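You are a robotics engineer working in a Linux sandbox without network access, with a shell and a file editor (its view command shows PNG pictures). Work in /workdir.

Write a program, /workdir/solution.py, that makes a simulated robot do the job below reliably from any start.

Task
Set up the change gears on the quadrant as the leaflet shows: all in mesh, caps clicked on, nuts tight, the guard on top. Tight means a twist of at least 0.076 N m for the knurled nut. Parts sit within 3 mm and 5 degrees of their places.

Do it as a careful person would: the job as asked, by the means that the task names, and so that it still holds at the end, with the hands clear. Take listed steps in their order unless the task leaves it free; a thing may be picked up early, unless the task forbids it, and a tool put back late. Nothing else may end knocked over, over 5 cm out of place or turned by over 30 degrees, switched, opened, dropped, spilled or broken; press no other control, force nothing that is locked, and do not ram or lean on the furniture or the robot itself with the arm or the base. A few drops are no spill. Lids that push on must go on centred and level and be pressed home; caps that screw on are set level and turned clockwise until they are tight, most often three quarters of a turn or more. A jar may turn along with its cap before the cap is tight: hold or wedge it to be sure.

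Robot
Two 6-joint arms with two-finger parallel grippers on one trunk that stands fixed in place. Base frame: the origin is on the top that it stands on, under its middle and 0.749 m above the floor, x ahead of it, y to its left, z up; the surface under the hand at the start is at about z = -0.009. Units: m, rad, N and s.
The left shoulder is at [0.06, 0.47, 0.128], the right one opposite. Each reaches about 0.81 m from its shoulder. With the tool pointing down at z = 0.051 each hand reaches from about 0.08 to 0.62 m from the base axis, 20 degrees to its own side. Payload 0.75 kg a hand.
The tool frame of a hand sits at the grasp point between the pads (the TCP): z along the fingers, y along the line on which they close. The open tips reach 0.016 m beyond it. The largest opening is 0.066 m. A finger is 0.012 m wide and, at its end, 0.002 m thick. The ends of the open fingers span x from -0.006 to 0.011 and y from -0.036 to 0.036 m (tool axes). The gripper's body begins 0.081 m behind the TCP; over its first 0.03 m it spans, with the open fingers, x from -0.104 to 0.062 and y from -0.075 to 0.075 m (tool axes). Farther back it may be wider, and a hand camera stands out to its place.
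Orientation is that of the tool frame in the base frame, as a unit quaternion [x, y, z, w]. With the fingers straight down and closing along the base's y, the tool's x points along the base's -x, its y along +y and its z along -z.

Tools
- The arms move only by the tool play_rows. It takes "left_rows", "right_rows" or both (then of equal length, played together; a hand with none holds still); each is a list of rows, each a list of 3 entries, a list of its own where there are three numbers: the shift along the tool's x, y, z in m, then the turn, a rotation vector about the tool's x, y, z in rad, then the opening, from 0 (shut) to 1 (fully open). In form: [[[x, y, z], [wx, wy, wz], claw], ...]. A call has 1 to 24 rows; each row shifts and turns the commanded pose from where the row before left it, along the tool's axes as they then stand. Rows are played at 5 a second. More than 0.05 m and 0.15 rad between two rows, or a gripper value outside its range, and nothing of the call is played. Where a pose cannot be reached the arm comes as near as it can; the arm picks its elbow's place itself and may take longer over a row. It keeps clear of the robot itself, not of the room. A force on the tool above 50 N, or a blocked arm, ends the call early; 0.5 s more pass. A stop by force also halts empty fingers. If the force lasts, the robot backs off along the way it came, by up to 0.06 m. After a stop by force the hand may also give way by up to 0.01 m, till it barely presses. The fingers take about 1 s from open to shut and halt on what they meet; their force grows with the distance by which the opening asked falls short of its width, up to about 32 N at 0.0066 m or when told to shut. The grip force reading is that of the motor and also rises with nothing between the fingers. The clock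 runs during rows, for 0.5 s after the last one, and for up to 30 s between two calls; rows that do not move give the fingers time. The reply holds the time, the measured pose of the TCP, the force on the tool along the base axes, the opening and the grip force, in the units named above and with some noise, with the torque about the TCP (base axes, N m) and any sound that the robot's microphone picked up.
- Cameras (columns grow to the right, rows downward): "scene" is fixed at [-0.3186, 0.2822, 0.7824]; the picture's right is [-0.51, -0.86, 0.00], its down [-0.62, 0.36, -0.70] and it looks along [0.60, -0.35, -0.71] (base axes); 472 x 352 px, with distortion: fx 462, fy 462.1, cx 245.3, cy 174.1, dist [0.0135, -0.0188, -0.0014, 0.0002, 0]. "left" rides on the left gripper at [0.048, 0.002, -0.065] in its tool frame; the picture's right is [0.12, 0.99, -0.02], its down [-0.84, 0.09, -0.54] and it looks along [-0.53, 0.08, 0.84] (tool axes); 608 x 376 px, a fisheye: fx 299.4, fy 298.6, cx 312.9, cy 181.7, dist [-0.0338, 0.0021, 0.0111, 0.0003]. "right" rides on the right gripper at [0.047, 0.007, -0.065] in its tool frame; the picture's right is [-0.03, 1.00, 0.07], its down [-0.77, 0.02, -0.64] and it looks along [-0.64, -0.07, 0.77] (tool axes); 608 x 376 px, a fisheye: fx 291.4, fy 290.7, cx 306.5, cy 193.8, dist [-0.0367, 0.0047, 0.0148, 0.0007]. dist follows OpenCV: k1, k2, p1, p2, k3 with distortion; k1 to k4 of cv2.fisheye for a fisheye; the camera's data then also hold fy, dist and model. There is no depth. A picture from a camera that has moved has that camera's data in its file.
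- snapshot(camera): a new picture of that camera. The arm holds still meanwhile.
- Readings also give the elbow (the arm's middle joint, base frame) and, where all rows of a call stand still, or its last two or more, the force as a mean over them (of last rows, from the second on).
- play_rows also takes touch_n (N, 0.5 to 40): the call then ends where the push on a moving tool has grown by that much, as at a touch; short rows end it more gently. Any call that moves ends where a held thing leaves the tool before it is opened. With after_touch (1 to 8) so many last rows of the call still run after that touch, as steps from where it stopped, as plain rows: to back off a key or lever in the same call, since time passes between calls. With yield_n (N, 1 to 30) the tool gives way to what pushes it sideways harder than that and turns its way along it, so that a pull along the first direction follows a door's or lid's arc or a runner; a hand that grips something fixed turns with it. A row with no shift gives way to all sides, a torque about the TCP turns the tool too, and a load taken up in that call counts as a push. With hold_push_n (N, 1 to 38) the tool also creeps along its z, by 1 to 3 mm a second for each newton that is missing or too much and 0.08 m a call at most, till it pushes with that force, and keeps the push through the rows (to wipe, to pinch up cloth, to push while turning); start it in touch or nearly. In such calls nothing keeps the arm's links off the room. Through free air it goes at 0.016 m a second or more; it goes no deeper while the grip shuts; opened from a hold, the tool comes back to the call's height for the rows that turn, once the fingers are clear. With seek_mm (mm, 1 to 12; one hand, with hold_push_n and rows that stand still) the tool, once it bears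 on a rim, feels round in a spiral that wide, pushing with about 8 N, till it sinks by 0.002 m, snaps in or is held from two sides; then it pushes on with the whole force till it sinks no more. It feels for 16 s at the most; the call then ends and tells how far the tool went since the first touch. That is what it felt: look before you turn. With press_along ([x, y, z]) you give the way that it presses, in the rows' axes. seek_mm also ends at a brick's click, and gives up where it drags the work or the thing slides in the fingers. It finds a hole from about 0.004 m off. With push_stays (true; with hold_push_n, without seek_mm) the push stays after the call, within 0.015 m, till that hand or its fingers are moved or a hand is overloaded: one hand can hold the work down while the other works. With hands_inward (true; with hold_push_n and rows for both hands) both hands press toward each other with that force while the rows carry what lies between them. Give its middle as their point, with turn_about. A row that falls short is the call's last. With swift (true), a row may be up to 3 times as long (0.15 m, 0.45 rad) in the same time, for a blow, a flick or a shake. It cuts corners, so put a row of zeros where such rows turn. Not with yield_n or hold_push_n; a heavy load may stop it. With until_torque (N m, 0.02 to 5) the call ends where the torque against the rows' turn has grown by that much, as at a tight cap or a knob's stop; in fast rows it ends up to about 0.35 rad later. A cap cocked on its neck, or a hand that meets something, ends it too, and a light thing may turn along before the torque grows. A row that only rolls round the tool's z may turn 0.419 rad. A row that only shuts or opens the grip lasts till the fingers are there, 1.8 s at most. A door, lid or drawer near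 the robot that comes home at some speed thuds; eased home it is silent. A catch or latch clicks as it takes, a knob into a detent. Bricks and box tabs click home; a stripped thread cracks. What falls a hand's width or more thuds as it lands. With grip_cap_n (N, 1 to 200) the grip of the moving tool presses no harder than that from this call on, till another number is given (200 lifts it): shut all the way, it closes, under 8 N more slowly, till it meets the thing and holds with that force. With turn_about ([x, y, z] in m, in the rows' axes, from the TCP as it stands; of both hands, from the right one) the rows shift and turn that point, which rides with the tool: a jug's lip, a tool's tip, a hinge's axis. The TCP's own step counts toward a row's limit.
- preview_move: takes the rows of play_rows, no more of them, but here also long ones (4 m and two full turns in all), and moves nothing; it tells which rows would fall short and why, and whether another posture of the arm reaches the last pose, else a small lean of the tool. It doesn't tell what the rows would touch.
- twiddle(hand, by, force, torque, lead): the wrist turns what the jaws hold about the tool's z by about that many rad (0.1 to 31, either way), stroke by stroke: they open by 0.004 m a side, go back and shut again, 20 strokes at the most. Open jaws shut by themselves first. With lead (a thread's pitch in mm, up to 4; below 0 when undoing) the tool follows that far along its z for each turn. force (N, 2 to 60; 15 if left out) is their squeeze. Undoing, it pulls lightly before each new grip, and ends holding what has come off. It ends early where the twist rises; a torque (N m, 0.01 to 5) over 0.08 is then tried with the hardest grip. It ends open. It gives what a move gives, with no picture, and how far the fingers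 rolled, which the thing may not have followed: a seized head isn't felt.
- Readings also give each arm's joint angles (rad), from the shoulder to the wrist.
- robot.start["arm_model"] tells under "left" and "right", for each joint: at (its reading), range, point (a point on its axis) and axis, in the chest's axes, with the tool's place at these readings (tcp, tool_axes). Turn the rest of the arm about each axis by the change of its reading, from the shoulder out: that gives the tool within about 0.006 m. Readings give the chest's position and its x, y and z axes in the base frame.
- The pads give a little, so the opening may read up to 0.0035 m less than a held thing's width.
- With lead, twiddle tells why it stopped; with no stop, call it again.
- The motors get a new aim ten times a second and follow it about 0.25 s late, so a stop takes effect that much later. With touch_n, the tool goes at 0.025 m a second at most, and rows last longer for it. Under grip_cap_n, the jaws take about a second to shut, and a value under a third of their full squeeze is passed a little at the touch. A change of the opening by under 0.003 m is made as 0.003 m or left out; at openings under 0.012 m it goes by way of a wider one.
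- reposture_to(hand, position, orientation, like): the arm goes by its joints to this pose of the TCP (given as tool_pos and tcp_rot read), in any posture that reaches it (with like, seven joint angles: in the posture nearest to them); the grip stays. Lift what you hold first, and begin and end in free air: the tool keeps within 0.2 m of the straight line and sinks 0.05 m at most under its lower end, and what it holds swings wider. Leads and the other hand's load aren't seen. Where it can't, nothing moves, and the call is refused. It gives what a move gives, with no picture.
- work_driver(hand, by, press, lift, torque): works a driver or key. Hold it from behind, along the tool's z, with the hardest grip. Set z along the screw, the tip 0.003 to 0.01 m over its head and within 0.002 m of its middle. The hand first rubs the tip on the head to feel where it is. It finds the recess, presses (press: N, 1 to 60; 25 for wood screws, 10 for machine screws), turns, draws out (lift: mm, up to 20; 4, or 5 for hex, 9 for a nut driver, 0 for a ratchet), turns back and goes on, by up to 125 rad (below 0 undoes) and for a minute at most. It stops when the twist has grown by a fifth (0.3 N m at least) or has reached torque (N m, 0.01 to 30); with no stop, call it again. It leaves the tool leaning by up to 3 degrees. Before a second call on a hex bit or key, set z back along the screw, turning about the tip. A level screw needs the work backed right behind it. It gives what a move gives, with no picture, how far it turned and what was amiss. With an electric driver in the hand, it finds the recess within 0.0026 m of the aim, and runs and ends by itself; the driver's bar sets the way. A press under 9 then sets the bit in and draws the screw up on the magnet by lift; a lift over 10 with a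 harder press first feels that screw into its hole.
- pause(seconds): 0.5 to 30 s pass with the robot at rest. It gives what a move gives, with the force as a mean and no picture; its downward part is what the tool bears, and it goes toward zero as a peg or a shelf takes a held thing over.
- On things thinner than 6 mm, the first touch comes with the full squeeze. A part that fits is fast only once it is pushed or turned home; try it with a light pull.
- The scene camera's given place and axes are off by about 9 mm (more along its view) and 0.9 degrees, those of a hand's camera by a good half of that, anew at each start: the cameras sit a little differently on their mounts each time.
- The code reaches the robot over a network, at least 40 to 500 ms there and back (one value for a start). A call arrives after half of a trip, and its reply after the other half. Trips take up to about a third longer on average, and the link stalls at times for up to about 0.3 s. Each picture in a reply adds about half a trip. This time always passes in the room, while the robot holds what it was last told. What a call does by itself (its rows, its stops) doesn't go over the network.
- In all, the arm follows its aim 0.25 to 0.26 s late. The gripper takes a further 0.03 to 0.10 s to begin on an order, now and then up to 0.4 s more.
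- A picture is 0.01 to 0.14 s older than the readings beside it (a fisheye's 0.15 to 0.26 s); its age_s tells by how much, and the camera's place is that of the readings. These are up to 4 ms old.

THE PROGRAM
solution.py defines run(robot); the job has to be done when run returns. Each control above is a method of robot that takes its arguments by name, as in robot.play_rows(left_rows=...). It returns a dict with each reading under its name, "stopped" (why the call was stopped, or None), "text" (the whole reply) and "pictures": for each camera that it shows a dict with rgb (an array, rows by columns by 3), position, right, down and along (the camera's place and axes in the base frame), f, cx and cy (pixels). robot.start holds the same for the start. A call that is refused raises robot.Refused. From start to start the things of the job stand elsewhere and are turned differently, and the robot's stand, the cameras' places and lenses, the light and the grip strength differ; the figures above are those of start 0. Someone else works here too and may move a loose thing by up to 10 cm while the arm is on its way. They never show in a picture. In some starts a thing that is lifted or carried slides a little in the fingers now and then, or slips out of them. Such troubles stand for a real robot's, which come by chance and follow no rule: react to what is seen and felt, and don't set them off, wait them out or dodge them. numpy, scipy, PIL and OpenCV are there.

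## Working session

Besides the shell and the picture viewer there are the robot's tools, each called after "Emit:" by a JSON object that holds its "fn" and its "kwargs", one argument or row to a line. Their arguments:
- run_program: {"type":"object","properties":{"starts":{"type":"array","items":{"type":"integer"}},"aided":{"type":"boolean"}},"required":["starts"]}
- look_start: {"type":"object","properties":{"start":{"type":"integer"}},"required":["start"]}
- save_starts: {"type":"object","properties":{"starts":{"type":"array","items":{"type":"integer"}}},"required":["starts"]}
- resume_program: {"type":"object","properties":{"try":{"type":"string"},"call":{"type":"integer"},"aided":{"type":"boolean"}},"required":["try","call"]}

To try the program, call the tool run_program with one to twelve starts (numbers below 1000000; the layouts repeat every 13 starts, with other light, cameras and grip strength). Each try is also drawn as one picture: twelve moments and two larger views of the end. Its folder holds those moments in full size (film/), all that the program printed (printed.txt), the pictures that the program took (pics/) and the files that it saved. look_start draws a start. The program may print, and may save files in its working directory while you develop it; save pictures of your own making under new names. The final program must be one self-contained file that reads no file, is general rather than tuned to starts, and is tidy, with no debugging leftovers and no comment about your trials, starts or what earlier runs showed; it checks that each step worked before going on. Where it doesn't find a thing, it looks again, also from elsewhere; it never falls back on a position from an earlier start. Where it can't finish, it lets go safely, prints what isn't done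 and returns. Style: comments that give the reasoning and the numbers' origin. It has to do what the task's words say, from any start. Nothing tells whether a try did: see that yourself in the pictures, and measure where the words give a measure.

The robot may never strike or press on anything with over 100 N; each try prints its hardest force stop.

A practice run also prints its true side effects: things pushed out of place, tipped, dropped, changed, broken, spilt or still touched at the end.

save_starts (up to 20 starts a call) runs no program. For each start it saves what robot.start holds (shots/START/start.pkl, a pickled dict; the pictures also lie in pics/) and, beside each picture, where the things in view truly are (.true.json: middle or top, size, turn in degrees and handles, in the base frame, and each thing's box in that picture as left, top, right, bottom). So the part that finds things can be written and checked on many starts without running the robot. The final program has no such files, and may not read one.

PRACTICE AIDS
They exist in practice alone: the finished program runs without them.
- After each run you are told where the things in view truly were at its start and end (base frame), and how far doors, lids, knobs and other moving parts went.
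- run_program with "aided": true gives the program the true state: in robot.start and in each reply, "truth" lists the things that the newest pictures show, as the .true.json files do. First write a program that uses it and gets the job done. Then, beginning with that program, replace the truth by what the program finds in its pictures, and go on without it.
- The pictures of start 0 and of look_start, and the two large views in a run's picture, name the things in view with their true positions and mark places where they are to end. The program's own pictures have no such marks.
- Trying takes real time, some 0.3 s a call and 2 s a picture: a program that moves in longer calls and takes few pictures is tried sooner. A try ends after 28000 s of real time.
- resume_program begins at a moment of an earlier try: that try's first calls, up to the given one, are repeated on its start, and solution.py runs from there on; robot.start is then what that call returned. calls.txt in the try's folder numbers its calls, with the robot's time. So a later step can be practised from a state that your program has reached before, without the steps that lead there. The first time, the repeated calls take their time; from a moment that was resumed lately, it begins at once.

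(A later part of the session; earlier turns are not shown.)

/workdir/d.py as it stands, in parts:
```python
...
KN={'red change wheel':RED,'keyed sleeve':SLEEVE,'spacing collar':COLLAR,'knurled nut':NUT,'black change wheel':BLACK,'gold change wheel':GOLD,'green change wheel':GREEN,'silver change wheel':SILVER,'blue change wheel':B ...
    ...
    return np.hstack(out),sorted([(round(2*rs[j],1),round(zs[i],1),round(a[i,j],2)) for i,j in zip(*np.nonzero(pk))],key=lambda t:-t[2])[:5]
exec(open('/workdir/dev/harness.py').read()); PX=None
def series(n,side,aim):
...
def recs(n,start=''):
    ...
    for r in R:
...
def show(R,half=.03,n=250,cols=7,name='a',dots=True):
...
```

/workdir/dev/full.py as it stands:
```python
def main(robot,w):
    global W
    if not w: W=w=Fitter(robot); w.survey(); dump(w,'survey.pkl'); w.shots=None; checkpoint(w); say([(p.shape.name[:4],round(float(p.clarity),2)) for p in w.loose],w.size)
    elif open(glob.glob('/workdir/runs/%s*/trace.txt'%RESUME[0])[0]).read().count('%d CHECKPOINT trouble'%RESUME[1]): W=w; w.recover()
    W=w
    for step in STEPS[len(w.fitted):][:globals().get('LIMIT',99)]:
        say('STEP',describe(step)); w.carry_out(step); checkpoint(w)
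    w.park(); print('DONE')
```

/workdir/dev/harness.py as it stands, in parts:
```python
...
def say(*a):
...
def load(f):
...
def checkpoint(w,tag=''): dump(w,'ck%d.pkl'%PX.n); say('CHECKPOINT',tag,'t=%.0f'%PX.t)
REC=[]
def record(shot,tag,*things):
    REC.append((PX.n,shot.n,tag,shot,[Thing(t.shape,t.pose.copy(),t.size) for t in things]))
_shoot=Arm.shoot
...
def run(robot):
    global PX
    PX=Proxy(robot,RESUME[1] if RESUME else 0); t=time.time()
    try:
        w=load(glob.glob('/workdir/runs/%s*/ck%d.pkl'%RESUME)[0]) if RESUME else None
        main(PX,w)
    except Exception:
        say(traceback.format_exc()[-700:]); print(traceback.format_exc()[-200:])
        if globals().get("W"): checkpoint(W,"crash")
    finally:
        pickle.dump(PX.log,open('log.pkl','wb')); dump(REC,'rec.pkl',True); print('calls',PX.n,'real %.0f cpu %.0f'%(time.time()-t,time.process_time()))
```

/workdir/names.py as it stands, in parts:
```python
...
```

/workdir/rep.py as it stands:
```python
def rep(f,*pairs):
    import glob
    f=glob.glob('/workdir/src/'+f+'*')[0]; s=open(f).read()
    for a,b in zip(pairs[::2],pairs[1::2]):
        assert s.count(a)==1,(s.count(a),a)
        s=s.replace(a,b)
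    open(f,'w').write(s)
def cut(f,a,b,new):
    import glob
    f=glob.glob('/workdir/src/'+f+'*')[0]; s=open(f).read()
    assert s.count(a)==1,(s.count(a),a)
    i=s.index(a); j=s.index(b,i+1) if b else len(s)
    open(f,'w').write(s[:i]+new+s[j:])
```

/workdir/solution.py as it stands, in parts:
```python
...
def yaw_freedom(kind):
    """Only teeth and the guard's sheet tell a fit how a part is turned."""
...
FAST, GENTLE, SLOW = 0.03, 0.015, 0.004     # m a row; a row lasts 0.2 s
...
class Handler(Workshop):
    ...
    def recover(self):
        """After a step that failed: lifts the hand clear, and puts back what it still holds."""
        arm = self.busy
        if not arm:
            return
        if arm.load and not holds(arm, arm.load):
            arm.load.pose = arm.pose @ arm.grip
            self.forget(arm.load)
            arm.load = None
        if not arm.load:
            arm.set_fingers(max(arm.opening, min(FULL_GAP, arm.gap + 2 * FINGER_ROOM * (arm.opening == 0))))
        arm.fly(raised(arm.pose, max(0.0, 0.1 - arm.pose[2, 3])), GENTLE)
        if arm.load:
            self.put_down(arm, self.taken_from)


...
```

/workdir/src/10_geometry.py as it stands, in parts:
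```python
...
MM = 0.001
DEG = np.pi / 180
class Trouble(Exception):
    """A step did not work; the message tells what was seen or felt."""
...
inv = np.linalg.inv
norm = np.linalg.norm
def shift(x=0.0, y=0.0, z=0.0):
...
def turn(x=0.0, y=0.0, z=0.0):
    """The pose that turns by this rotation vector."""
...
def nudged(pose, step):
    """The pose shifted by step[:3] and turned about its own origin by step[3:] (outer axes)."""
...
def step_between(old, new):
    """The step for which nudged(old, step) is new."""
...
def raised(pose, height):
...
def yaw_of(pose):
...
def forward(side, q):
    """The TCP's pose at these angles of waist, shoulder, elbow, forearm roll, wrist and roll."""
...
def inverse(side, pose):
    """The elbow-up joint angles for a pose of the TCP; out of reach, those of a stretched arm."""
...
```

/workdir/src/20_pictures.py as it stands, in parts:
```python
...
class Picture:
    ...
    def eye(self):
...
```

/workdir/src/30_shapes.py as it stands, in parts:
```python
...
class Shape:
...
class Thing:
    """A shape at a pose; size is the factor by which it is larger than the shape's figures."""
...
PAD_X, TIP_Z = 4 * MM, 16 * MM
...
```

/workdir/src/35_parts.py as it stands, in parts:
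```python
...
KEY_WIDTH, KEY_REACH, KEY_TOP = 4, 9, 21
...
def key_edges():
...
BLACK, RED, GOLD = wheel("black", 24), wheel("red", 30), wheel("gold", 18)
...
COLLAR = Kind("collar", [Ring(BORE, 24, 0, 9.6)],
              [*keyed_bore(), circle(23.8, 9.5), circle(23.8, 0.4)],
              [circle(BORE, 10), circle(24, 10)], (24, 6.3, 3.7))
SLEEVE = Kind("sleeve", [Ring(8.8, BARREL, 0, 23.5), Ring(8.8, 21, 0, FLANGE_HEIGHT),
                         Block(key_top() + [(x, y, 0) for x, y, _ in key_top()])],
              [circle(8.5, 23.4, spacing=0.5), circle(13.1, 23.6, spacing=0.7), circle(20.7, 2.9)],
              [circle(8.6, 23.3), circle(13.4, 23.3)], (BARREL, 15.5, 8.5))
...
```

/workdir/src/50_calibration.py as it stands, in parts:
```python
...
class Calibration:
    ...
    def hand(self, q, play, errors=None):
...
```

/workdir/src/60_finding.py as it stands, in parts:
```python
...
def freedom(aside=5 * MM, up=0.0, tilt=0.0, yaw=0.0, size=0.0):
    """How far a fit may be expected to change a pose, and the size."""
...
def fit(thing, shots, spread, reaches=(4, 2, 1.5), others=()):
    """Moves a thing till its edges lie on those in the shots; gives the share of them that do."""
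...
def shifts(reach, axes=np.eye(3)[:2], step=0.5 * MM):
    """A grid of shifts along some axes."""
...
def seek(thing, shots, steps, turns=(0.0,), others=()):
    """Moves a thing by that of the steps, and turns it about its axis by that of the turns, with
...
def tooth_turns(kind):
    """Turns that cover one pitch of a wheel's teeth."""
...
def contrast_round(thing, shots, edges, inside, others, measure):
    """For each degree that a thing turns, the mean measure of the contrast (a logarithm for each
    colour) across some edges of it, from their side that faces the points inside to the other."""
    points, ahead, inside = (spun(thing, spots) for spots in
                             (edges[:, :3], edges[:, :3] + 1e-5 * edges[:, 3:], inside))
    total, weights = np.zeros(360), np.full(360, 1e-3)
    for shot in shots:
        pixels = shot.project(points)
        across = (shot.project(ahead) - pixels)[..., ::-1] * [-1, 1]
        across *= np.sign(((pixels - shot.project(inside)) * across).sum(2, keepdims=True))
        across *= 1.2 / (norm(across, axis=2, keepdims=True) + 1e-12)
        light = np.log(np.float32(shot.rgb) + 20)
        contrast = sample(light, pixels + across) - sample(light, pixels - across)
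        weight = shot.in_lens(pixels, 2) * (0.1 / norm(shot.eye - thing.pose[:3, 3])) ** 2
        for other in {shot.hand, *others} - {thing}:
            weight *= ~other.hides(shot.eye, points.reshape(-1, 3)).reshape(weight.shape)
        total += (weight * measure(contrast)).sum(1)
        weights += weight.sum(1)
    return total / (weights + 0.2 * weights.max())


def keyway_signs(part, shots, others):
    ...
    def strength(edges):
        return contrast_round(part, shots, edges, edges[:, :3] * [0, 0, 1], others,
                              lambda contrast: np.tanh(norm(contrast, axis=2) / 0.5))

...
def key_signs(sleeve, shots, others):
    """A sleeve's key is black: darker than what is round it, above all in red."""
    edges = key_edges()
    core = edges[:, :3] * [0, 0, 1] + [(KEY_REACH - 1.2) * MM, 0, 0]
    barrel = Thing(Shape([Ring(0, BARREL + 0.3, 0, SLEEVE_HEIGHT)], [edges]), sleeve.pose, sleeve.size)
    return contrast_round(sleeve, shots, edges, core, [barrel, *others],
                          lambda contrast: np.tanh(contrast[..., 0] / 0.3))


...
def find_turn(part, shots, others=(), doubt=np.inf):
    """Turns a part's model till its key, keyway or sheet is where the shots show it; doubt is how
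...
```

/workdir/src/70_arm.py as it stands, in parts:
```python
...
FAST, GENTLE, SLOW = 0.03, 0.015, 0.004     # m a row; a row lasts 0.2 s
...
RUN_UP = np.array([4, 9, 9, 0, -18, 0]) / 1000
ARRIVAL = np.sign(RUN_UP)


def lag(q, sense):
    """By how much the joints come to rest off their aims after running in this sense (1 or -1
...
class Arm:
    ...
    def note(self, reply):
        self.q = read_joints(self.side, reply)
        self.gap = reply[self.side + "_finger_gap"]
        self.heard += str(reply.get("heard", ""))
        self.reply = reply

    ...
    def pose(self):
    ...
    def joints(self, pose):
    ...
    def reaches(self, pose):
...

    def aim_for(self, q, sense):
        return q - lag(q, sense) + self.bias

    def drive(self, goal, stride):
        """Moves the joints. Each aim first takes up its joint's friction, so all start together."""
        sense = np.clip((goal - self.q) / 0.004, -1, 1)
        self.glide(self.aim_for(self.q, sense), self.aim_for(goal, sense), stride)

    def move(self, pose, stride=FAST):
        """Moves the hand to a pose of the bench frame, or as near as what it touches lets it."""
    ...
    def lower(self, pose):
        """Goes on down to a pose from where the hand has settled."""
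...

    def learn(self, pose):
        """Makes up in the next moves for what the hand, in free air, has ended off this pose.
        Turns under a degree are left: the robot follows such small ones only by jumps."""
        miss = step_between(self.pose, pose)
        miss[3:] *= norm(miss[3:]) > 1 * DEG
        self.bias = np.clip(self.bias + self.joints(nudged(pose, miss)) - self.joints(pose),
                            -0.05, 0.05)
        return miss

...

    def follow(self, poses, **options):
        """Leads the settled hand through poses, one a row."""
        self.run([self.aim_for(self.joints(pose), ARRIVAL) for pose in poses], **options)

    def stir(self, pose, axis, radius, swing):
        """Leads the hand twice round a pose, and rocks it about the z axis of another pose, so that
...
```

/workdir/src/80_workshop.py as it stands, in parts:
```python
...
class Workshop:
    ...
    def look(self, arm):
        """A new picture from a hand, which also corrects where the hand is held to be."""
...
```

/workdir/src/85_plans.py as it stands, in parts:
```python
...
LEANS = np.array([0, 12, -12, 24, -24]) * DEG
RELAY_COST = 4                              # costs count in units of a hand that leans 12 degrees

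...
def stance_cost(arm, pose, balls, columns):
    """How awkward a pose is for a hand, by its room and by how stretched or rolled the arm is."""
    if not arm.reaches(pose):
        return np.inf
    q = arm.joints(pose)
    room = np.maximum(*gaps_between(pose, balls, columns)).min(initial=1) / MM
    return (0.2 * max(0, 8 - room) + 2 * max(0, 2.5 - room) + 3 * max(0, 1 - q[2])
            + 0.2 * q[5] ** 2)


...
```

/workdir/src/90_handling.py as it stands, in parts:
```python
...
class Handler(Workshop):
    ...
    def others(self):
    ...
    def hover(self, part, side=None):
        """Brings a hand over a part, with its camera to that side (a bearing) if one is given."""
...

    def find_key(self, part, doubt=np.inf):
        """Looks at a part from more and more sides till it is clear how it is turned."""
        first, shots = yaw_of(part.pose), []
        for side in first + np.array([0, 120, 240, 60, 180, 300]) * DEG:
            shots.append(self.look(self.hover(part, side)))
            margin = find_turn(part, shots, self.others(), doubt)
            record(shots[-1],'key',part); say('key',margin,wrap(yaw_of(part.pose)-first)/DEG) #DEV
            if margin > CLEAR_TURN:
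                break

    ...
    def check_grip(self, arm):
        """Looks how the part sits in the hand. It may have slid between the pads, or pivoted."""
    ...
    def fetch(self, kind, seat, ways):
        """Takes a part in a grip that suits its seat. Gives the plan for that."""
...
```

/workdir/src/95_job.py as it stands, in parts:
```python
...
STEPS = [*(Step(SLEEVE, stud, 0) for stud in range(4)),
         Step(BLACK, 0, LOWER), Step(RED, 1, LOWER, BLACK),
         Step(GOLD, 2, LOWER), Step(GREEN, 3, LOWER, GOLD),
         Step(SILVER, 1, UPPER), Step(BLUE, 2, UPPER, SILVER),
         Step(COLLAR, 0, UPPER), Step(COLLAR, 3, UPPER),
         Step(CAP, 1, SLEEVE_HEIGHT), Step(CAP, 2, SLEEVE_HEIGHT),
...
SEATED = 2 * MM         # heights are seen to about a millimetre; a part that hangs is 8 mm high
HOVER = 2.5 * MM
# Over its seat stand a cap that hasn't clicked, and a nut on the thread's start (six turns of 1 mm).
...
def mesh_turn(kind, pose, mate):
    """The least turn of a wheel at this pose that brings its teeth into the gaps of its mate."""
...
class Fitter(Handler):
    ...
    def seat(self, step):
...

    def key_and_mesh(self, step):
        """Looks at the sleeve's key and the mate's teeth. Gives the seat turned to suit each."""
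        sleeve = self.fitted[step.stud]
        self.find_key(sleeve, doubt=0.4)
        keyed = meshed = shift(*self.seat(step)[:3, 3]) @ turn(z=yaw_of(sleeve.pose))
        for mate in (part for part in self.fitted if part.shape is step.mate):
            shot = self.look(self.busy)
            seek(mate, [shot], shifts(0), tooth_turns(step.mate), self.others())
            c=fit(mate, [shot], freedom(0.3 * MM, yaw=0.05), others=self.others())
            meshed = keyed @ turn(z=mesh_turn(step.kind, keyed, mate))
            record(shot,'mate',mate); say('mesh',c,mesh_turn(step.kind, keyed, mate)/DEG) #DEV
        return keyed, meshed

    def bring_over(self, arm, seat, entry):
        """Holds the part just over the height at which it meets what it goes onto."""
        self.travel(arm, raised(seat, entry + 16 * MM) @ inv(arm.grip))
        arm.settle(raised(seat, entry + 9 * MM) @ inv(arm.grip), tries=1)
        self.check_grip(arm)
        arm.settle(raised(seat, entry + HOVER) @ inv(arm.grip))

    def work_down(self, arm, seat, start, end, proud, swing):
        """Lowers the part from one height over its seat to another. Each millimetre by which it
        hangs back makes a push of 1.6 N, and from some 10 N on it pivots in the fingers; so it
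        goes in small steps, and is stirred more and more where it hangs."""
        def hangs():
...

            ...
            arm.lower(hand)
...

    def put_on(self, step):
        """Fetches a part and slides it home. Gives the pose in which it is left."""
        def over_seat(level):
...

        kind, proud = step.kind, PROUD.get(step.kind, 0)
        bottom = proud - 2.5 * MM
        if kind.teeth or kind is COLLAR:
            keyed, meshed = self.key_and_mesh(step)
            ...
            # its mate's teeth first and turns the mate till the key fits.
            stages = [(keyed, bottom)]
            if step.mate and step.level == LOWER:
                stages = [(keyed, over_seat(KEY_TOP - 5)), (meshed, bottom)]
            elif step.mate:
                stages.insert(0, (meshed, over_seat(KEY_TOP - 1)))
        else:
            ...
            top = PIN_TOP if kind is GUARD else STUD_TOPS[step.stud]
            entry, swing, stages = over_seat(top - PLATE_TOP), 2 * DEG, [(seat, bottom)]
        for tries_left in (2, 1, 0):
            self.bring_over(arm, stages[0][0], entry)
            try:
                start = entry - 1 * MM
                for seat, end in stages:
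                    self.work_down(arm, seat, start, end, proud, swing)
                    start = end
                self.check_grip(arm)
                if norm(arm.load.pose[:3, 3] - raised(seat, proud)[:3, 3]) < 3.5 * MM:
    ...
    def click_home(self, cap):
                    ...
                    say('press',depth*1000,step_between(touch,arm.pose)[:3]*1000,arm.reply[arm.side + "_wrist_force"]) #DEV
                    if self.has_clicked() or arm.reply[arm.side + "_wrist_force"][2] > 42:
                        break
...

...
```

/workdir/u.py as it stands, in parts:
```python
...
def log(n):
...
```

View /workdir/v/a.png

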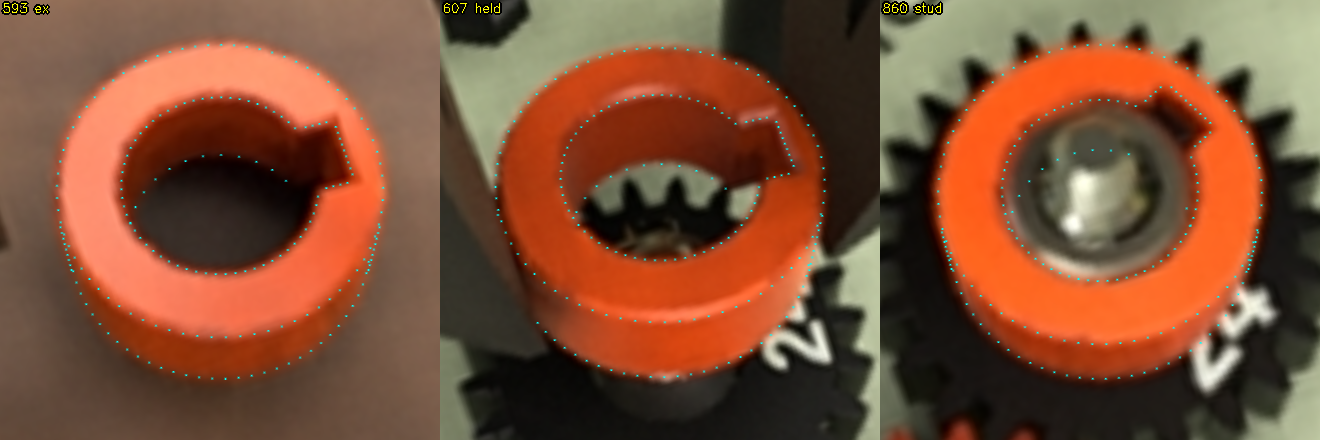

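```bash
cd /workdir && cat > dev/playstat.py <<'E'
exec(open('d.py').read())
for a in sys.argv[1:]:
    n,s=map(int,a.split(':')); R=load('runs/%03d_start%d/rec.pkl'%(n,s)); D=collections.defaultdict(list)
    for a,b in zip(R,R[1:]):
        x,y=a[3],b[3]
        if x is not y and x.calibration.side==y.calibration.side:
            c=y.calibration; d=(inv(c.hand(y.q,x.play)@shift(z=TIP_Z))@y.hand.pose@shift(z=TIP_Z))[:3,3]*1000
            far=norm(x.eye[:2]-y.eye[:2])>.02
            D[(a[2],b[2],'far' if far else 'near',c.side)].append(d)
    for k,v in sorted(D.items()):
        if len(v)>2: print(k,len(v),'mean',np.mean(v,0),'sd',np.std(v,0))
E
python dev/playstat.py 22:0 19:3
```

```text
('ex', 'ex', 'near', 'left') 10 mean [-0.07 -0.11  0.04] sd [0.15 0.2  0.26]
('ex', 'ex', 'near', 'right') 10 mean [ 0.08 -0.04 -0.02] sd [0.17 0.12 0.11]
('ex', 'held', 'near', 'left') 5 mean [ 0.15  0.13 -0.1 ] sd [0.08 0.23 0.1 ]
('ex', 'held', 'near', 'right') 5 mean [-0.11  0.11  0.17] sd [0.21 0.3  0.23]
('held', 'held', 'far', 'left') 5 mean [-0.06  0.06  0.06] sd [0.34 0.55 0.43]
('held', 'held', 'far', 'right') 7 mean [-0.13 -0.28 -0.22] sd [0.63 0.36 0.43]
('held', 'held', 'near', 'left') 4 mean [-0.08 -0.34  0.  ] sd [0.1  0.1  0.18]
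('held', 'held', 'near', 'right') 11 mean [0.1  0.03 0.08] sd [0.29 0.16 0.3 ]
('held', 'stud', 'near', 'left') 4 mean [-0.02  0.34 -0.15] sd [0.4  0.31 0.14]
('held', 'stud', 'near', 'right') 3 mean [-0.06 -0.06  0.14] sd [0.07 0.09 0.13]
('key', 'ex', 'far', 'right') 4 mean [ 0.14 -0.4   0.18] sd [0.33 0.26 0.33]
('key', 'key', 'far', 'right') 7 mean [-0.23 -0.34 -0.03] sd [0.25 0.18 0.19]
('key', 'mate', 'near', 'right') 3 mean [ 0.   -0.    0.04] sd [0.01 0.04 0.06]
('stud', 'key', 'far', 'right') 3 mean [ 0.12 -0.36 -0.14] sd [0.03 0.29 0.08]
('ex', 'ex', 'near', 'left') 6 mean [0.01 0.03 0.03] sd [0.16 0.14 0.18]
('ex', 'ex', 'near', 'right') 10 mean [ 0.11 -0.17 -0.07] sd [0.27 0.12 0.13]
('ex', 'held', 'near', 'left') 3 mean [0.15 0.01 0.1 ] sd [0.15 0.05 0.1 ]
('ex', 'held', 'near', 'right') 5 mean [-0.16  0.21  0.18] sd [0.33 0.2  0.18]
('held', 'held', 'far', 'left') 3 mean [-0.15 -0.47 -0.33] sd [0.16 0.41 0.13]
('held', 'held', 'far', 'right') 5 mean [-0.56 -0.11  0.24] sd [0.54 0.47 0.41]
('held', 'held', 'near', 'left') 6 mean [ 0.09 -0.11 -0.09] sd [0.11 0.12 0.17]
('held', 'held', 'near', 'right') 5 mean [ 0.2  -0.26  0.12] sd [0.18 0.27 0.18]
('held', 'stud', 'near', 'right') 5 mean [-0.19  0.31 -0.06] sd [0.19 0.18 0.2 ]
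('stud', 'ex', 'far', 'right') 3 mean [ 0.77 -0.2  -0.36] sd [0.45 0.6  0.27]
```

```bash
cd /workdir && python - <<'E'
from rep import *
cut('70','    def aim_for(','    def drive(','''    def aim_for(self, q, sense):
        return inverse(self.side, nudged(forward(self.side, q - lag(q, sense)), self.bias))

''')
cut('70','    def learn(','    def follow(','''    def learn(self, pose, share=0.7):
        """Makes up in the next moves for what the hand, in free air, has ended off this pose.
        Turns under a degree are left: the robot follows such small ones only by jumps."""
        miss = step_between(self.pose, pose)
        miss[3:] *= norm(miss[3:]) > 1 * DEG
        self.bias = np.clip(self.bias + share * miss, -BIAS_LIMIT, BIAS_LIMIT)
        return miss

    def fly(self, pose, stride=FAST):
        self.move(pose, stride)
        self.learn(pose)

    def settle(self, pose, aside=0.5 * MM, up=1.2 * MM, tries=5):
        """Comes down to a pose in free air, and again while the hand ends off it."""
        bias, goal = self.bias, self.joints(pose)
        for count in range(tries):
            if count or np.any((goal - self.q) * ARRIVAL < abs(RUN_UP) / 4):
                self.drive(goal - RUN_UP, SLOW)
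            self.lower(pose)
            # Half a millimetre of a miss is chance.
            miss = self.learn(pose, 0.9 if norm(step_between(self.pose, pose)[:3]) > 1.5 * MM else 0.4)
            say('  settle',count,miss*1000) #DEV
            if norm(miss[:2]) < aside and abs(miss[2]) < up and not miss[3:].any():
                break
            if count and norm(miss[:3]) > 5 * MM:
                self.bias = bias
                raise Trouble(f"the {self.side} hand stays {norm(miss[:3]) / MM:.0f} mm off its aim")

''')
rep('70','ARRIVAL = np.sign(RUN_UP)\n','ARRIVAL = np.sign(RUN_UP)\nBIAS_LIMIT = np.repeat([12 * MM, 2 * DEG], 3)\n')
rep('85','''    if not arm.reaches(pose):
        return np.inf
''','''    if not (arm.reaches(pose) and arm.reaches(raised(pose, max(0, HEADROOM - pose[2, 3])))):
        return np.inf
''','RELAY_COST = 4 ','HEADROOM = 0.12                             # the hand must be able to rise to this height\nRELAY_COST = 4 ','3 * max(0, 1 - q[2])','8 * max(0, 1.1 - q[2])')
E
cat > dev/e1.py <<'E'
def main(robot,w):
    for a in w.arms: a.bias=np.zeros(6)
    step=STEPS[10]; seat=shift(*w.seat(step)[:3,3])@turn(z=yaw_of(w.fitted[0].pose))
    arm=w.fetch(COLLAR,seat,1).arm
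    w.bring_over(arm,seat,11*MM); checkpoint(w)
    def z(): return step_between(seat,arm.pose@arm.grip)[:3]*1000
    F=lambda: arm.reply[arm.side+'_wrist_force'][2]
    rng=np.random.default_rng(0)
    for k in range(36):
        off=rng.normal(0,.9,2)*MM; s=shift(*off)@seat
        arm.settle(raised(s,13*MM)@inv(arm.grip),tries=2); F0=F()
        for h in (11.5,10.3,9.1,7.9,6.7):
            arm.lower(raised(s,h*MM)@inv(arm.grip))
            if h==10.3: p=z()
            if F()-F0>3.5 or z()[2]<9: break
        say('PECK',p,h,z(),F()-F0)
        if z()[2]>9.3:
            push=(0.0,1.3)[k%2]; hand=raised(s,(z()[2]-push)*MM)@inv(arm.grip); o=[]
            for r in (3,4.5,6):
                arm.stir(hand,seat,r*MM,r*2*DEG); o+=[r,z(),F()-F0]
                if z()[2]<9.3: break
            say('STIRRED',push,*o)
        arm.move(raised(seat,15*MM)@inv(arm.grip),SLOW)
        if k%3==2: w.check_grip(arm)
E
./mk dev/e1.py 022_start0 569
```

```text
(no output)
```

Emit:
{"fn": "resume_program", "kwargs": {
  "try": "022_start0",
  "call": 569
}}

```text
start 0: the program ran to its end; ended at 1326 s after 310 calls; force stops 0; side effects: train spacer0 is still touched; picture: runs/023_start0/film.png
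truly, at the start (base frame, m): black change wheel middle [0.164, 0.181, -0.004], turned -174.0 degrees; red change wheel middle [0.288, -0.539, -0.004], turned -106.0 degrees; gold change wheel middle [0.168, 0.043, -0.004], turned 132.0 degrees; green change wheel middle [0.258, 0.22, -0.004], turned 56.0 degrees; silver change wheel middle [0.19, 0.266, -0.004], turned 175.0 degrees; blue change wheel middle [0.433, 0.233, -0.004], turned -151.0 degrees; keyed sleeve middle [0.489, -0.334, 0.003], turned -168.0 degrees; keyed sleeve middle [0.508, -0.201, 0.003], turned -52.0 degrees; keyed sleeve middle [0.354, -0.233, 0.003], turned 129.0 degrees; keyed sleeve middle [0.3, -0.202, 0.003], turned 155.0 degrees; spacing collar middle [0.18, -0.077, -0.004], turned -68.0 degrees; spacing collar middle [0.443, 0.152, -0.004], turned -93.0 degrees; gear guard middle [0.437, -0.013, 0.005], turned -101.0 degrees; knurled nut middle [0.321, -0.279, 0.002], turned -13.0 degrees; retaining cap middle [0.156, 0.003, -0.003], turned -156.0 degrees; knurled nut middle [0.365, -0.384, 0.002], turned -61.0 degrees
truly, at the end (base frame, m): black change wheel middle [0.259, 0.0, 0.014], turned 112.0 degrees; red change wheel middle [0.28, -0.035, 0.014], turned -119.0 degrees; green change wheel middle [0.289, -0.112, 0.014], turned -121.0 degrees; silver change wheel middle [0.28, -0.035, 0.024], turned -125.0 degrees; blue change wheel middle [0.268, -0.076, 0.024], turned -101.0 degrees; keyed sleeve middle [0.29, -0.112, 0.017], turned -122.0 degrees; keyed sleeve middle [0.268, -0.076, 0.017], turned -102.0 degrees; keyed sleeve middle [0.28, -0.035, 0.017], turned -122.0 degrees; keyed sleeve middle [0.259, 0.0, 0.017], turned 108.0 degrees; spacing collar middle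 [0.258, -0.001, 0.036], turned 107.0 degrees; spacing collar middle [0.443, 0.152, -0.004], turned -93.0 degrees; gear guard middle [0.437, -0.013, 0.005], turned -101.0 degrees; knurled nut middle [0.321, -0.279, 0.002], turned -13.0 degrees; retaining cap middle [0.156, 0.003, -0.003], turned -156.0 degrees; knurled nut middle [0.365, -0.384, 0.002], turned -61.0 degrees; retaining cap middle [0.123, -0.118, -0.003], turned 172.0 degrees
calls 879 real 641 cpu 7
```

```bash
cd /workdir && ./tr 23 | grep -e PECK -e STIRRED -e CHECK -e PLAN| cut -c1-140
```

```text
573 PLAN collar right 2.05 lean 0.0 [0.18 -0.08] [0.26 -0. 0.03]
594 CHECKPOINT t=906
601 PECK [-0.08 -0. 9.42] 9.1 [0.11 -0.08 8.59] 0.0
606 PECK [0.12 0.33 8.83] 10.3 [0.12 0.33 8.83] 0.1
614 PECK [-0.9 0.53 10.44] 9.1 [-0.5 0.44 8.12] 0.3
621 PECK [0.08 0.19 9.18] 9.1 [-0.56 0.04 7.31] -0.2
630 PECK [-0.34 -1.14 10.78] 7.9 [-0.38 -0.52 8.88] 0.2
636 PECK [-0.82 0.24 10.72] 9.1 [-0.72 0.68 8.98] -0.2
646 PECK [-1.67 0.18 11.51] 7.9 [-0.84 -0.31 8.85] 0.4
653 PECK [-0.61 -0.03 10.87] 7.9 [-0.37 -0.6 8.77] 0.7
662 PECK [-0.55 -0.3 10.63] 7.9 [-0.4 -0.42 8.22] 1.0
671 PECK [-0.02 0.53 10.46] 6.7 [0.07 0.64 10.17] 5.5
672 STIRRED 1.3 3 [-0.56 0.16 4.68] -1.7
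679 PECK [-0.23 1.01 10.94] 7.9 [-0.19 0.78 6.81] -0.1
685 PECK [-0.74 0.71 10.14] 9.1 [-0.68 0.32 8.62] 1.2
693 PECK [0.47 0.46 10.54] 7.9 [0.07 0.36 8.34] 0.8
700 PECK [-0.65 -0.7 10.45] 7.9 [-0.68 -0.31 7.43] 0.2
708 PECK [-0.79 -0.1 9.96] 9.1 [-0.84 -0.17 8.22] 0.8
718 PECK [-0.67 -0.41 9.81] 7.9 [-0.83 -0.41 7.88] 0.1
725 PECK [-0.02 0.45 10.69] 7.9 [-0.54 0.35 7.74] 0.0
734 PECK [-0.11 0.05 9.96] 7.9 [-0.15 -0.05 7.77] 1.8
741 PECK [-1.15 0.08 10.84] 9.1 [-0.71 0.05 8.9] -0.6
746 PECK [0.37 0.94 11.27] 10.3 [0.37 0.94 11.27] 3.6
747 STIRRED 1.3 3 [-0.17 0.45 5.81] -0.4
756 PECK [-0.69 1.09 10.96] 7.9 [-0.26 0.75 10.46] 4.7
757 STIRRED 0.0 3 [-0.81 0.08 6.4] -0.8
767 PECK [0.63 0.82 10.89] 7.9 [0.63 0.82 10.89] 4.5
768 STIRRED 1.3 3 [-0.41 -0.37 5.37] -1.6
777 PECK [-0.56 -0.7 10.48] 7.9 [-0.18 -0.66 7.54] -0.9
782 PECK [1.21 2.16 11.94] 10.3 [1.21 2.16 11.94] 5.0
783 STIRRED 1.3 3 [-0.48 0.01 6.53] -3.7
792 PECK [1.17 0.67 11.1] 9.1 [1.17 0.67 11.1] 3.8
793 STIRRED 0.0 3 [0.14 -0.28 7.44] -0.7
799 PECK [-0.33 -0.61 10.37] 9.1 [-0.17 -0.46 8.91] 0.0
805 PECK [-0.59 0.45 10.65] 9.1 [-0.43 0.74 8.91] -0.6
812 PECK [-0.6 0.22 9.89] 9.1 [-0.8 -0.21 8.5] 0.6
820 PECK [-0.42 0.67 10.51] 9.1 [-0.48 0.25 8.58] 0.9
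829 PECK [-1.19 -0.11 10.58] 7.9 [-0.74 -0.23 7.86] -0.2
837 PECK [-0.27 -0.75 10.73] 7.9 [-0.21 -0.66 8.4] 1.1
845 PECK [1.02 -0.36 10.93] 9.1 [0.18 -0.47 7.67] -0.7
851 PECK [0.18 0.08 10.5] 9.1 [0.21 0.15 8.95] -0.7
860 PECK [1.77 1.94 12.26] 9.1 [1.93 2.31 12.28] 7.0
861 STIRRED 1.3 3 [0.42 0.6 6.91] -2.5
870 PECK [0.09 -1.24 10.94] 7.9 [-0.01 -0.69 8.36] -0.7
876 PECK [0.05 0.51 10.99] 9.1 [0.14 0.89 10.54] 4.6
877 STIRRED 1.3 3 [-0.85 0.03 6.07] 0.5
```

```bash
cd /workdir && python - <<'E'
from rep import *
rep('60','''the mean measure of the contrast (a logarithm for each
    colour) across some edges of it, from their side that faces the points inside to the other."""''','''the mean measure of the contrast across some edges of
    it, from their side that faces the points inside to the other. The contrast is a logarithm
    each for red, green, blue and the brightest of these."""''',
'light = np.log(np.float32(shot.rgb) + 20)','light = np.log(np.float32(np.dstack([shot.rgb, shot.rgb.max(2)])) + 20)',
'norm(contrast, axis=2) / 0.5','norm(contrast[..., :3], axis=2) / 0.5',
'''darker than what is round it, above all in red.''','darker than what is round it.','np.tanh(contrast[..., 0] / 0.3)','np.tanh(contrast[..., 3] / 0.3)')
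rep('90','''            shots.append(self.look(self.hover(part, side)))
''','''            shots.append(self.look(self.hover(part, side)))
            self.find_teeth(part, shots[-1])
''','''    def find_key(self''','''    def find_teeth(self, part, shot):
        if part.shape.teeth:
            seek(part, [shot], shifts(0), tooth_turns(part.shape), self.others())
            fit(part, [shot], freedom(0.3 * MM, yaw=0.05), others=self.others())

    def find_key(self''')
cut('95','    def key_and_mesh(','    def bring_over(','''    def key_and_mesh(self, step):
        """Looks at the sleeve's key and the mate's teeth. Gives the seat turned to suit each."""
        wheels = {part.shape: part for part in self.fitted}
        # The black key can't be told from the black wheel, but that wheel shows where it is.
        guide = wheels[BLACK] if step.stud == 0 and BLACK in wheels else self.fitted[step.stud]
        self.find_key(guide, doubt=0.4)
        keyed = shift(*self.seat(step)[:3, 3]) @ turn(z=yaw_of(guide.pose))
        if not step.mate:
            return keyed, keyed
        self.find_teeth(wheels[step.mate], self.look(self.busy))
        return keyed, keyed @ turn(z=mesh_turn(step.kind, keyed, wheels[step.mate]))

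''')
cut('95','    def work_down(','    def put_on(','''    def work_down(self, arm, stages, swing):
        """Lowers the part through stages, each a turn of its seat and a height over that. From a
        push of some 10 N on it would pivot in the fingers, and no longer slide on a rim; so it
        goes in small steps, and is stirred as soon as it bears on something."""
        def above():
            say(' down',height*1000,step_between(seat,arm.pose@arm.grip)*1000,arm.push-unloaded) #DEV
            return (arm.pose @ arm.grip)[2, 3] - seat[2, 3]

        unloaded, height, stirs = arm.push, np.inf, [1.0, 1.0, 0.7, 0.7, 0.4, 0.4]
        for seat, end in stages:
            while height > end - 3 * MM:
                height = min(height, above()) - 1.4 * MM
                arm.lower(raised(seat, height) @ inv(arm.grip))
                if arm.push - unloaded < 3.5 and above() < height + 4 * MM:
                    continue
                if above() < end + SEATED:
                    break
                if not stirs:
                    raise Trouble(f"the {arm.load.shape.name} won't go down")
                height, strength = above() - 0.5 * MM, stirs.pop()
                say('STIR',strength) #DEV
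                arm.stir(raised(seat, height) @ inv(arm.grip), seat, (1.5 + 4 * strength) * MM,
                         swing * strength)

''')
rep('95','''        bottom = proud - 2.5 * MM
''','','stages = [(keyed, bottom)]','stages = [(keyed, 0)]','[(keyed, over_seat(KEY_TOP - 5)), (meshed, bottom)]','[(keyed, over_seat(KEY_TOP - 1)), (meshed, 0)]',
'(meshed, over_seat(KEY_TOP - 1))','(meshed, over_seat(KEY_TOP + 3))','[(seat, bottom)]','[(seat, proud)]','''                start = entry - 1 * MM
                for seat, end in stages:
                    self.work_down(arm, seat, start, end, proud, swing)
                    start = end
''','''                self.work_down(arm, stages, swing)
''','''        for tries_left in (2, 1, 0):
''','''        seat = stages[-1][0]
        for tries_left in (2, 1, 0):
''','HOVER = 2.5','HOVER = 3','arm.reply[arm.side + "_wrist_force"][2] > 42','arm.push > 42')
rep('70','''        self.heard +=''','''        self.push = reply[self.side + "_wrist_force"][2]
        self.heard +=''')
E
python - <<'E'
exec(open('d.py').read())
for n,s,extra in((22,0,['runs/019_start0/ck255.pkl']),(19,3,[])):
  C={int(f.split('ck')[-1][:-4]):f for f in glob.glob('runs/%03d_start%d/ck*.pkl'%(n,s))+extra}; last=None
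  for c,k,tag,x,T in recs(n,s):
    if tag=='key':
        ck=max(q for q in C if q<c)
        if ck!=last: w=load(C[ck]); shots=[]; last=ck; print(); print(c,len(w.fitted),end=' ')
        p=min([t for t in w.fitted+w.loose if t.shape is SLEEVE],key=lambda t:norm(t.pose[:2,3]-T[0].pose[:2,3])); p0=p.pose
        if len(w.fitted)==10: p=w.fitted[4]; p0=p.pose; w.find_teeth(p,x)
        shots.append(x); m=find_turn(p,shots,w.others(),0.4)
        tr=[t for t in x.truth if KN.get(t['name']) is p.shape and norm(np.array(t['centre'][:2])-p.pose[:2,3])<.015]
        print('(%.2f %.0f %s)'%(m,yaw_of(p.pose)/DEG,[v for k,v in tr[0].items() if 'turn' in k or 'yaw' in k][0] if tr else '-'),end=' '); p.pose=p0
E
```

```text
262 4 (0.28 106 107.0) 
309 5 (0.24 -119 -114.0) 
356 6 (0.26 -113 -106.0) 
405 7 (0.27 -126 -125.0) 
464 8 (0.37 -117 -116.0) 
518 9 (0.08 -118 -95.0) (0.27 -102 -95.0) 
573 10 (0.66 115 115.0) (0.76 115 115.0) (0.83 115 115.0) 
687 10 (0.20 105 105.0) (0.52 105 105.0) (0.52 105 105.0) (0.50 105 105.0) (0.55 105 105.0) (0.64 105 105.0) 
814 10 (0.31 116 116.0) 
865 11 (0.19 -123 -122.0) (0.25 -123 -122.0) (0.30 -121 -122.0) (0.37 -122 -122.0) (0.39 -121 -122.0) (0.42 -121 -122.0) 
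178 1 (0.38 119 116.0) 
255 3 (0.43 -15 -14.0) 
286 4 (0.40 -108 -108.0) 
331 5 (0.14 79 76.0) (0.22 73 76.0) 
382 6 (0.35 -101 -100.0) 
419 7 (0.11 57 54.0) (0.26 55 54.0) 
```

```bash
cd /workdir && python - <<'E'
exec(open('d.py').read())
R=[r for r in recs(22,0) if r[2]=='key' and 300<r[0]<530]+[r for r in recs(19,3) if r[2]=='key' and r[0]>300]
KS=Shape(SLEEVE.solids,[SLEEVE.edges,key_edges()]); KS.height=.04
print([r[0] for r in R])
show([(a,b,c,d,[Thing(KS,T[0].pose,T[0].size)]) for a,b,c,d,T in R if a not in(405,464,382)],half=.016,n=340,cols=4)
E
```

```text
[309, 356, 405, 464, 518, 521, 331, 335, 382, 419, 424]
```

View /workdir/v/a.png

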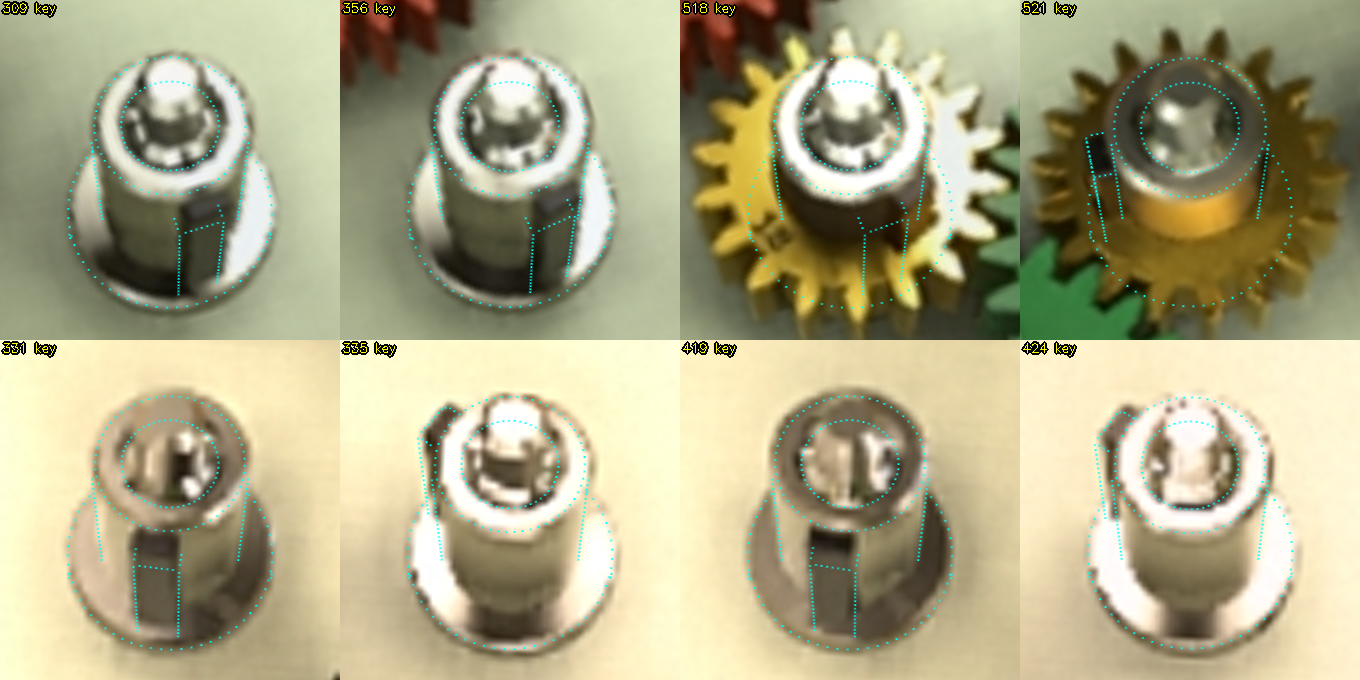

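```bash
cd /workdir && python - <<'E'
from rep import *
cut('90','    def find_teeth(','    def find_key(','''    def refit(self, part, shot):
        """Corrects the teeth and the place of a part, which has some play on its stud."""
        seek(part, [shot], shifts(0), tooth_turns(part.shape), self.others())
        fit(part, [shot], freedom(0.3 * MM, yaw=yaw_freedom(part.shape)), (2, 1.5), self.others())

''')
rep('90','self.find_teeth(','self.refit(','''        arm.fly(raised(arm.pose, max(0.0, 0.1 - arm.pose[2, 3])), GENTLE)''','''        arm.fly(raised(arm.pose, max(0.0, 0.09 - arm.pose[2, 3])), GENTLE)''')
rep('95','self.find_teeth(','self.refit(')
s=open('dev/harness.py').read()
s=s.replace("    REC.append((PX.n,shot.n","    shot=copy.copy(shot); [shot.__dict__.pop(k,0) for k in ('edges','rgb','clear')]\n    REC.append((PX.n,shot.n")
s=s.replace("'real %.0f cpu %.0f'%(time.time()-t,time.process_time())","'real %.0f cpu %.0f mem %d'%(time.time()-t,time.process_time(),__import__('resource').getrusage(0).ru_maxrss/1000)")
open('dev/harness.py','w').write(s)
E
./mk dev/full.py && python names.py solution.py | grep -v 'unused local' | grep -v PX
```

```text
undefined run W
unused globals {'os', '_', 'sys', 'run'}
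unused methods ['__getattr__']
```

Emit:
{"fn": "run_program", "kwargs": {
  "starts": [0,3,4,6],
  "aided": true
}}

```text
start 0: the program ran to its end; ended at 2720 s after 1724 calls; force stops 0; side effects: none; picture: runs/024_start0/film.png
truly, at the start (base frame, m): black change wheel middle [0.164, 0.181, -0.004], turned -174.0 degrees; red change wheel middle [0.288, -0.539, -0.004], turned -106.0 degrees; gold change wheel middle [0.168, 0.043, -0.004], turned 132.0 degrees; green change wheel middle [0.258, 0.22, -0.004], turned 56.0 degrees; silver change wheel middle [0.19, 0.266, -0.004], turned 175.0 degrees; blue change wheel middle [0.433, 0.233, -0.004], turned -151.0 degrees; keyed sleeve middle [0.489, -0.334, 0.003], turned -168.0 degrees; keyed sleeve middle [0.508, -0.201, 0.003], turned -52.0 degrees; keyed sleeve middle [0.354, -0.233, 0.003], turned 129.0 degrees; keyed sleeve middle [0.3, -0.202, 0.003], turned 155.0 degrees; spacing collar middle [0.18, -0.077, -0.004], turned -68.0 degrees; spacing collar middle [0.443, 0.152, -0.004], turned -93.0 degrees; gear guard middle [0.437, -0.013, 0.005], turned -101.0 degrees; knurled nut middle [0.321, -0.279, 0.002], turned -13.0 degrees; retaining cap middle [0.156, 0.003, -0.003], turned -156.0 degrees; knurled nut middle [0.365, -0.384, 0.002], turned -61.0 degrees
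truly, at the end (base frame, m): black change wheel middle [0.259, 0.0, 0.014], turned 103.0 degrees; red change wheel middle [0.28, -0.035, 0.014], turned -122.0 degrees; gold change wheel middle [0.268, -0.076, 0.014], turned -120.0 degrees; green change wheel middle [0.29, -0.112, 0.014], turned -101.0 degrees; silver change wheel middle [0.28, -0.035, 0.024], turned -122.0 degrees; blue change wheel middle [0.268, -0.076, 0.024], turned -125.0 degrees; keyed sleeve middle [0.268, -0.076, 0.017], turned -122.0 degrees; keyed sleeve middle [0.29, -0.112, 0.017], turned -102.0 degrees; keyed sleeve middle [0.28, -0.035, 0.017], turned -121.0 degrees; keyed sleeve middle [0.259, 0.0, 0.017], turned 106.0 degrees; spacing collar middle [0.259, 0.001, 0.024], turned 104.0 degrees; spacing collar middle [0.29, -0.111, 0.024], turned -105.0 degrees; gear guard middle [0.275, -0.06, 0.069], turned -83.0 degrees; knurled nut middle [0.259, 0.0, 0.04], turned -83.0 degrees; retaining cap middle [0.28, -0.035, 0.035], turned -180.0 degrees; knurled nut middle [0.29, -0.112, 0.04], turned -121.0 degrees
sleeve on stud 3: the sleeve is not where it was
sleeve on stud 4: the sleeve won't go down
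sleeve on stud 4: the sleeve won't go down
sleeve on stud 4: the sleeve won't go down
DONE
calls 1724 real 2541 cpu 144 mem 489

start 3: the program ran to its end; ended at 2173 s after 1343 calls; force stops 0; side effects: none; picture: runs/024_start3/film.png
truly, at the start (base frame, m): black change wheel middle [0.279, 0.183, -0.004], turned 96.0 degrees; red change wheel middle [0.144, 0.047, -0.004], turned -68.0 degrees; gold change wheel middle [0.185, 0.238, -0.004], turned 101.0 degrees; green change wheel middle [0.325, 0.328, -0.004], turned 128.0 degrees; silver change wheel middle [0.321, -0.148, -0.004], turned -150.0 degrees; blue change wheel middle [0.243, -0.161, -0.004], turned 12.0 degrees; keyed sleeve middle [0.078, -0.178, 0.003], turned 116.0 degrees; keyed sleeve middle [0.32, -0.382, 0.003], turned -14.0 degrees; keyed sleeve middle [0.411, -0.145, 0.003], turned 88.0 degrees; keyed sleeve middle [0.227, -0.331, 0.003], turned -126.0 degrees; spacing collar middle [0.491, -0.227, -0.004], turned -111.0 degrees; spacing collar middle [0.506, 0.213, -0.004], turned -42.0 degrees; gear guard middle [0.377, 0.047, 0.005], turned -78.0 degrees; knurled nut middle [0.19, -0.087, 0.002], turned -177.0 degrees; retaining cap middle [0.135, -0.009, -0.003], turned 24.0 degrees; knurled nut middle [0.153, -0.154, 0.002], turned 55.0 degrees
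truly, at the end (base frame, m): black change wheel middle [0.252, 0.077, 0.014], turned -120.0 degrees; red change wheel middle [0.271, 0.042, 0.014], turned 86.0 degrees; green change wheel middle [0.276, -0.036, 0.014], turned 57.0 degrees; silver change wheel middle [0.271, 0.042, 0.024], turned 83.0 degrees; blue change wheel middle [0.256, 0.002, 0.024], turned -104.0 degrees; spacing collar middle [0.276, -0.036, 0.024], turned 59.0 degrees; spacing collar middle [0.252, 0.077, 0.024], turned -121.0 degrees; gear guard middle [0.264, 0.016, 0.069], turned -86.0 degrees; knurled nut middle [0.276, -0.036, 0.04], turned 165.0 degrees; retaining cap middle [0.271, 0.041, 0.035], turned 46.0 degrees; knurled nut middle [0.252, 0.078, 0.04], turned 70.0 degrees; retaining cap middle [0.256, 0.002, 0.035], turned -179.0 degrees; calculator middle [0.576, 0.48, 0.001], turned -33.0 degrees; clipboard middle [0.613, -0.447, 0.001], turned -87.0 degrees
nut on stud 1: the nut is not where it was
DONE
calls 1343 real 1939 cpu 111 mem 491

start 4: the program ran to its end; ended at 2423 s after 1263 calls; force stops 0; side effects: none; picture: runs/024_start4/film.png
truly, at the start (base frame, m): black change wheel middle [0.122, 0.011, 0.0], turned 172.0 degrees; red change wheel middle [0.2, 0.319, 0.0], turned 91.0 degrees; gold change wheel middle [0.3, -0.445, 0.0], turned -124.0 degrees; green change wheel middle [0.45, 0.355, 0.0], turned -70.0 degrees; silver change wheel middle [0.181, -0.297, 0.0], turned 70.0 degrees; blue change wheel middle [0.141, 0.156, 0.0], turned -123.0 degrees; keyed sleeve middle [0.369, -0.202, 0.007], turned 17.0 degrees; keyed sleeve middle [0.172, -0.01, 0.007], turned -77.0 degrees; keyed sleeve middle [0.198, -0.164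, 0.007], turned 162.0 degrees; keyed sleeve middle [0.25, -0.228, 0.007], turned 46.0 degrees; spacing collar middle [0.368, 0.215, 0.0], turned 52.0 degrees; gear guard middle [0.393, 0.031, 0.009], turned -63.0 degrees; knurled nut middle [0.363, -0.313, 0.006], turned 9.0 degrees; retaining cap middle [0.255, 0.331, 0.001], turned -83.0 degrees; knurled nut middle [0.463, -0.199, 0.006], turned -176.0 degrees; retaining cap middle [0.241, -0.376, 0.001], turned 47.0 degrees
truly, at the end (base frame, m): black change wheel middle [0.235, 0.042, 0.018], turned -98.0 degrees; red change wheel middle [0.256, 0.008, 0.018], turned -154.0 degrees; green change wheel middle [0.266, -0.069, 0.018], turned 52.0 degrees; silver change wheel middle [0.256, 0.008, 0.028], turned -156.0 degrees; blue change wheel middle [0.243, -0.033, 0.028], turned 83.0 degrees; spacing collar middle [0.235, 0.042, 0.028], turned -101.0 degrees; spacing collar middle [0.266, -0.069, 0.028], turned 55.0 degrees; gear guard middle [0.251, -0.019, 0.073], turned -83.0 degrees; knurled nut middle [0.266, -0.07, 0.044], turned -55.0 degrees; retaining cap middle [0.256, 0.007, 0.039], turned -116.0 degrees; knurled nut middle [0.235, 0.042, 0.044], turned 125.0 degrees; retaining cap middle [0.244, -0.033, 0.039], turned 84.0 degrees; calculator middle [0.421, 0.486, 0.005], turned -27.0 degrees; clipboard middle [0.614, -0.437, 0.004], turned -82.0 degrees
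DONE
calls 1263 real 2178 cpu 125 mem 470

start 6: the program ran to its end; ended at 1622 s after 921 calls; force stops 1, the hardest at 50 N; side effects: none; picture: runs/024_start6/film.png
truly, at the start (base frame, m): black change wheel middle [0.032, 0.089, -0.004], turned -148.0 degrees; red change wheel middle [0.152, 0.128, -0.004], turned -105.0 degrees; gold change wheel middle [0.048, 0.165, -0.004], turned 135.0 degrees; green change wheel middle [0.37, 0.331, -0.004], turned -81.0 degrees; silver change wheel middle [0.368, -0.081, -0.004], turned 40.0 degrees; blue change wheel middle [0.333, 0.415, -0.004], turned 96.0 degrees; keyed sleeve middle [0.25, -0.251, 0.003], turned -88.0 degrees; keyed sleeve middle [0.169, -0.263, 0.003], turned -148.0 degrees; keyed sleeve middle [0.137, -0.095, 0.003], turned -103.0 degrees; keyed sleeve middle [0.282, -0.146, 0.003], turned 92.0 degrees; spacing collar middle [0.278, 0.485, -0.004], turned -31.0 degrees; spacing collar middle [0.261, -0.068, -0.004], turned 179.0 degrees; gear guard middle [0.406, 0.123, 0.005], turned -76.0 degrees; knurled nut middle [0.21, -0.085, 0.001], turned 24.0 degrees; retaining cap middle [0.347, -0.019, -0.004], turned -117.0 degrees; knurled nut middle [0.323, -0.117, 0.001], turned -90.0 degrees
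truly, at the end (base frame, m): blue change wheel middle [0.244, 0.083, 0.024], turned -99.0 degrees; spacing collar middle [0.278, 0.485, -0.004], turned -31.0 degrees; spacing collar middle [0.266, -0.087, -0.004], turned 172.0 degrees; gear guard middle [0.406, 0.123, 0.005], turned -76.0 degrees; knurled nut middle [0.21, -0.085, 0.001], turned 24.0 degrees; retaining cap middle [0.347, -0.019, -0.004], turned -117.0 degrees; knurled nut middle [0.323, -0.117, 0.001], turned -90.0 degrees; retaining cap middle [0.132, 0.079, -0.004], turned -80.0 degrees; clipboard middle [0.561, -0.362, 0.0], turned -95.0 degrees; leaflet middle [0.65, 0.052, 0.118], turned -83.0 degrees
black wheel on stud 1: the left arm halted: stopped in row 21 (left hand): the held thing left the tool; the commanded pose is now the measured one
collar on stud 1: the collar won't go down
run_path>.Trouble: the left arm halted: stopped in row 6 (left hand): the force on the tool passed its limit at 50 N (the readings are from after the stop); the commanded pose is now the measured one

calls 921 real 1644 cpu 109 mem 478
```

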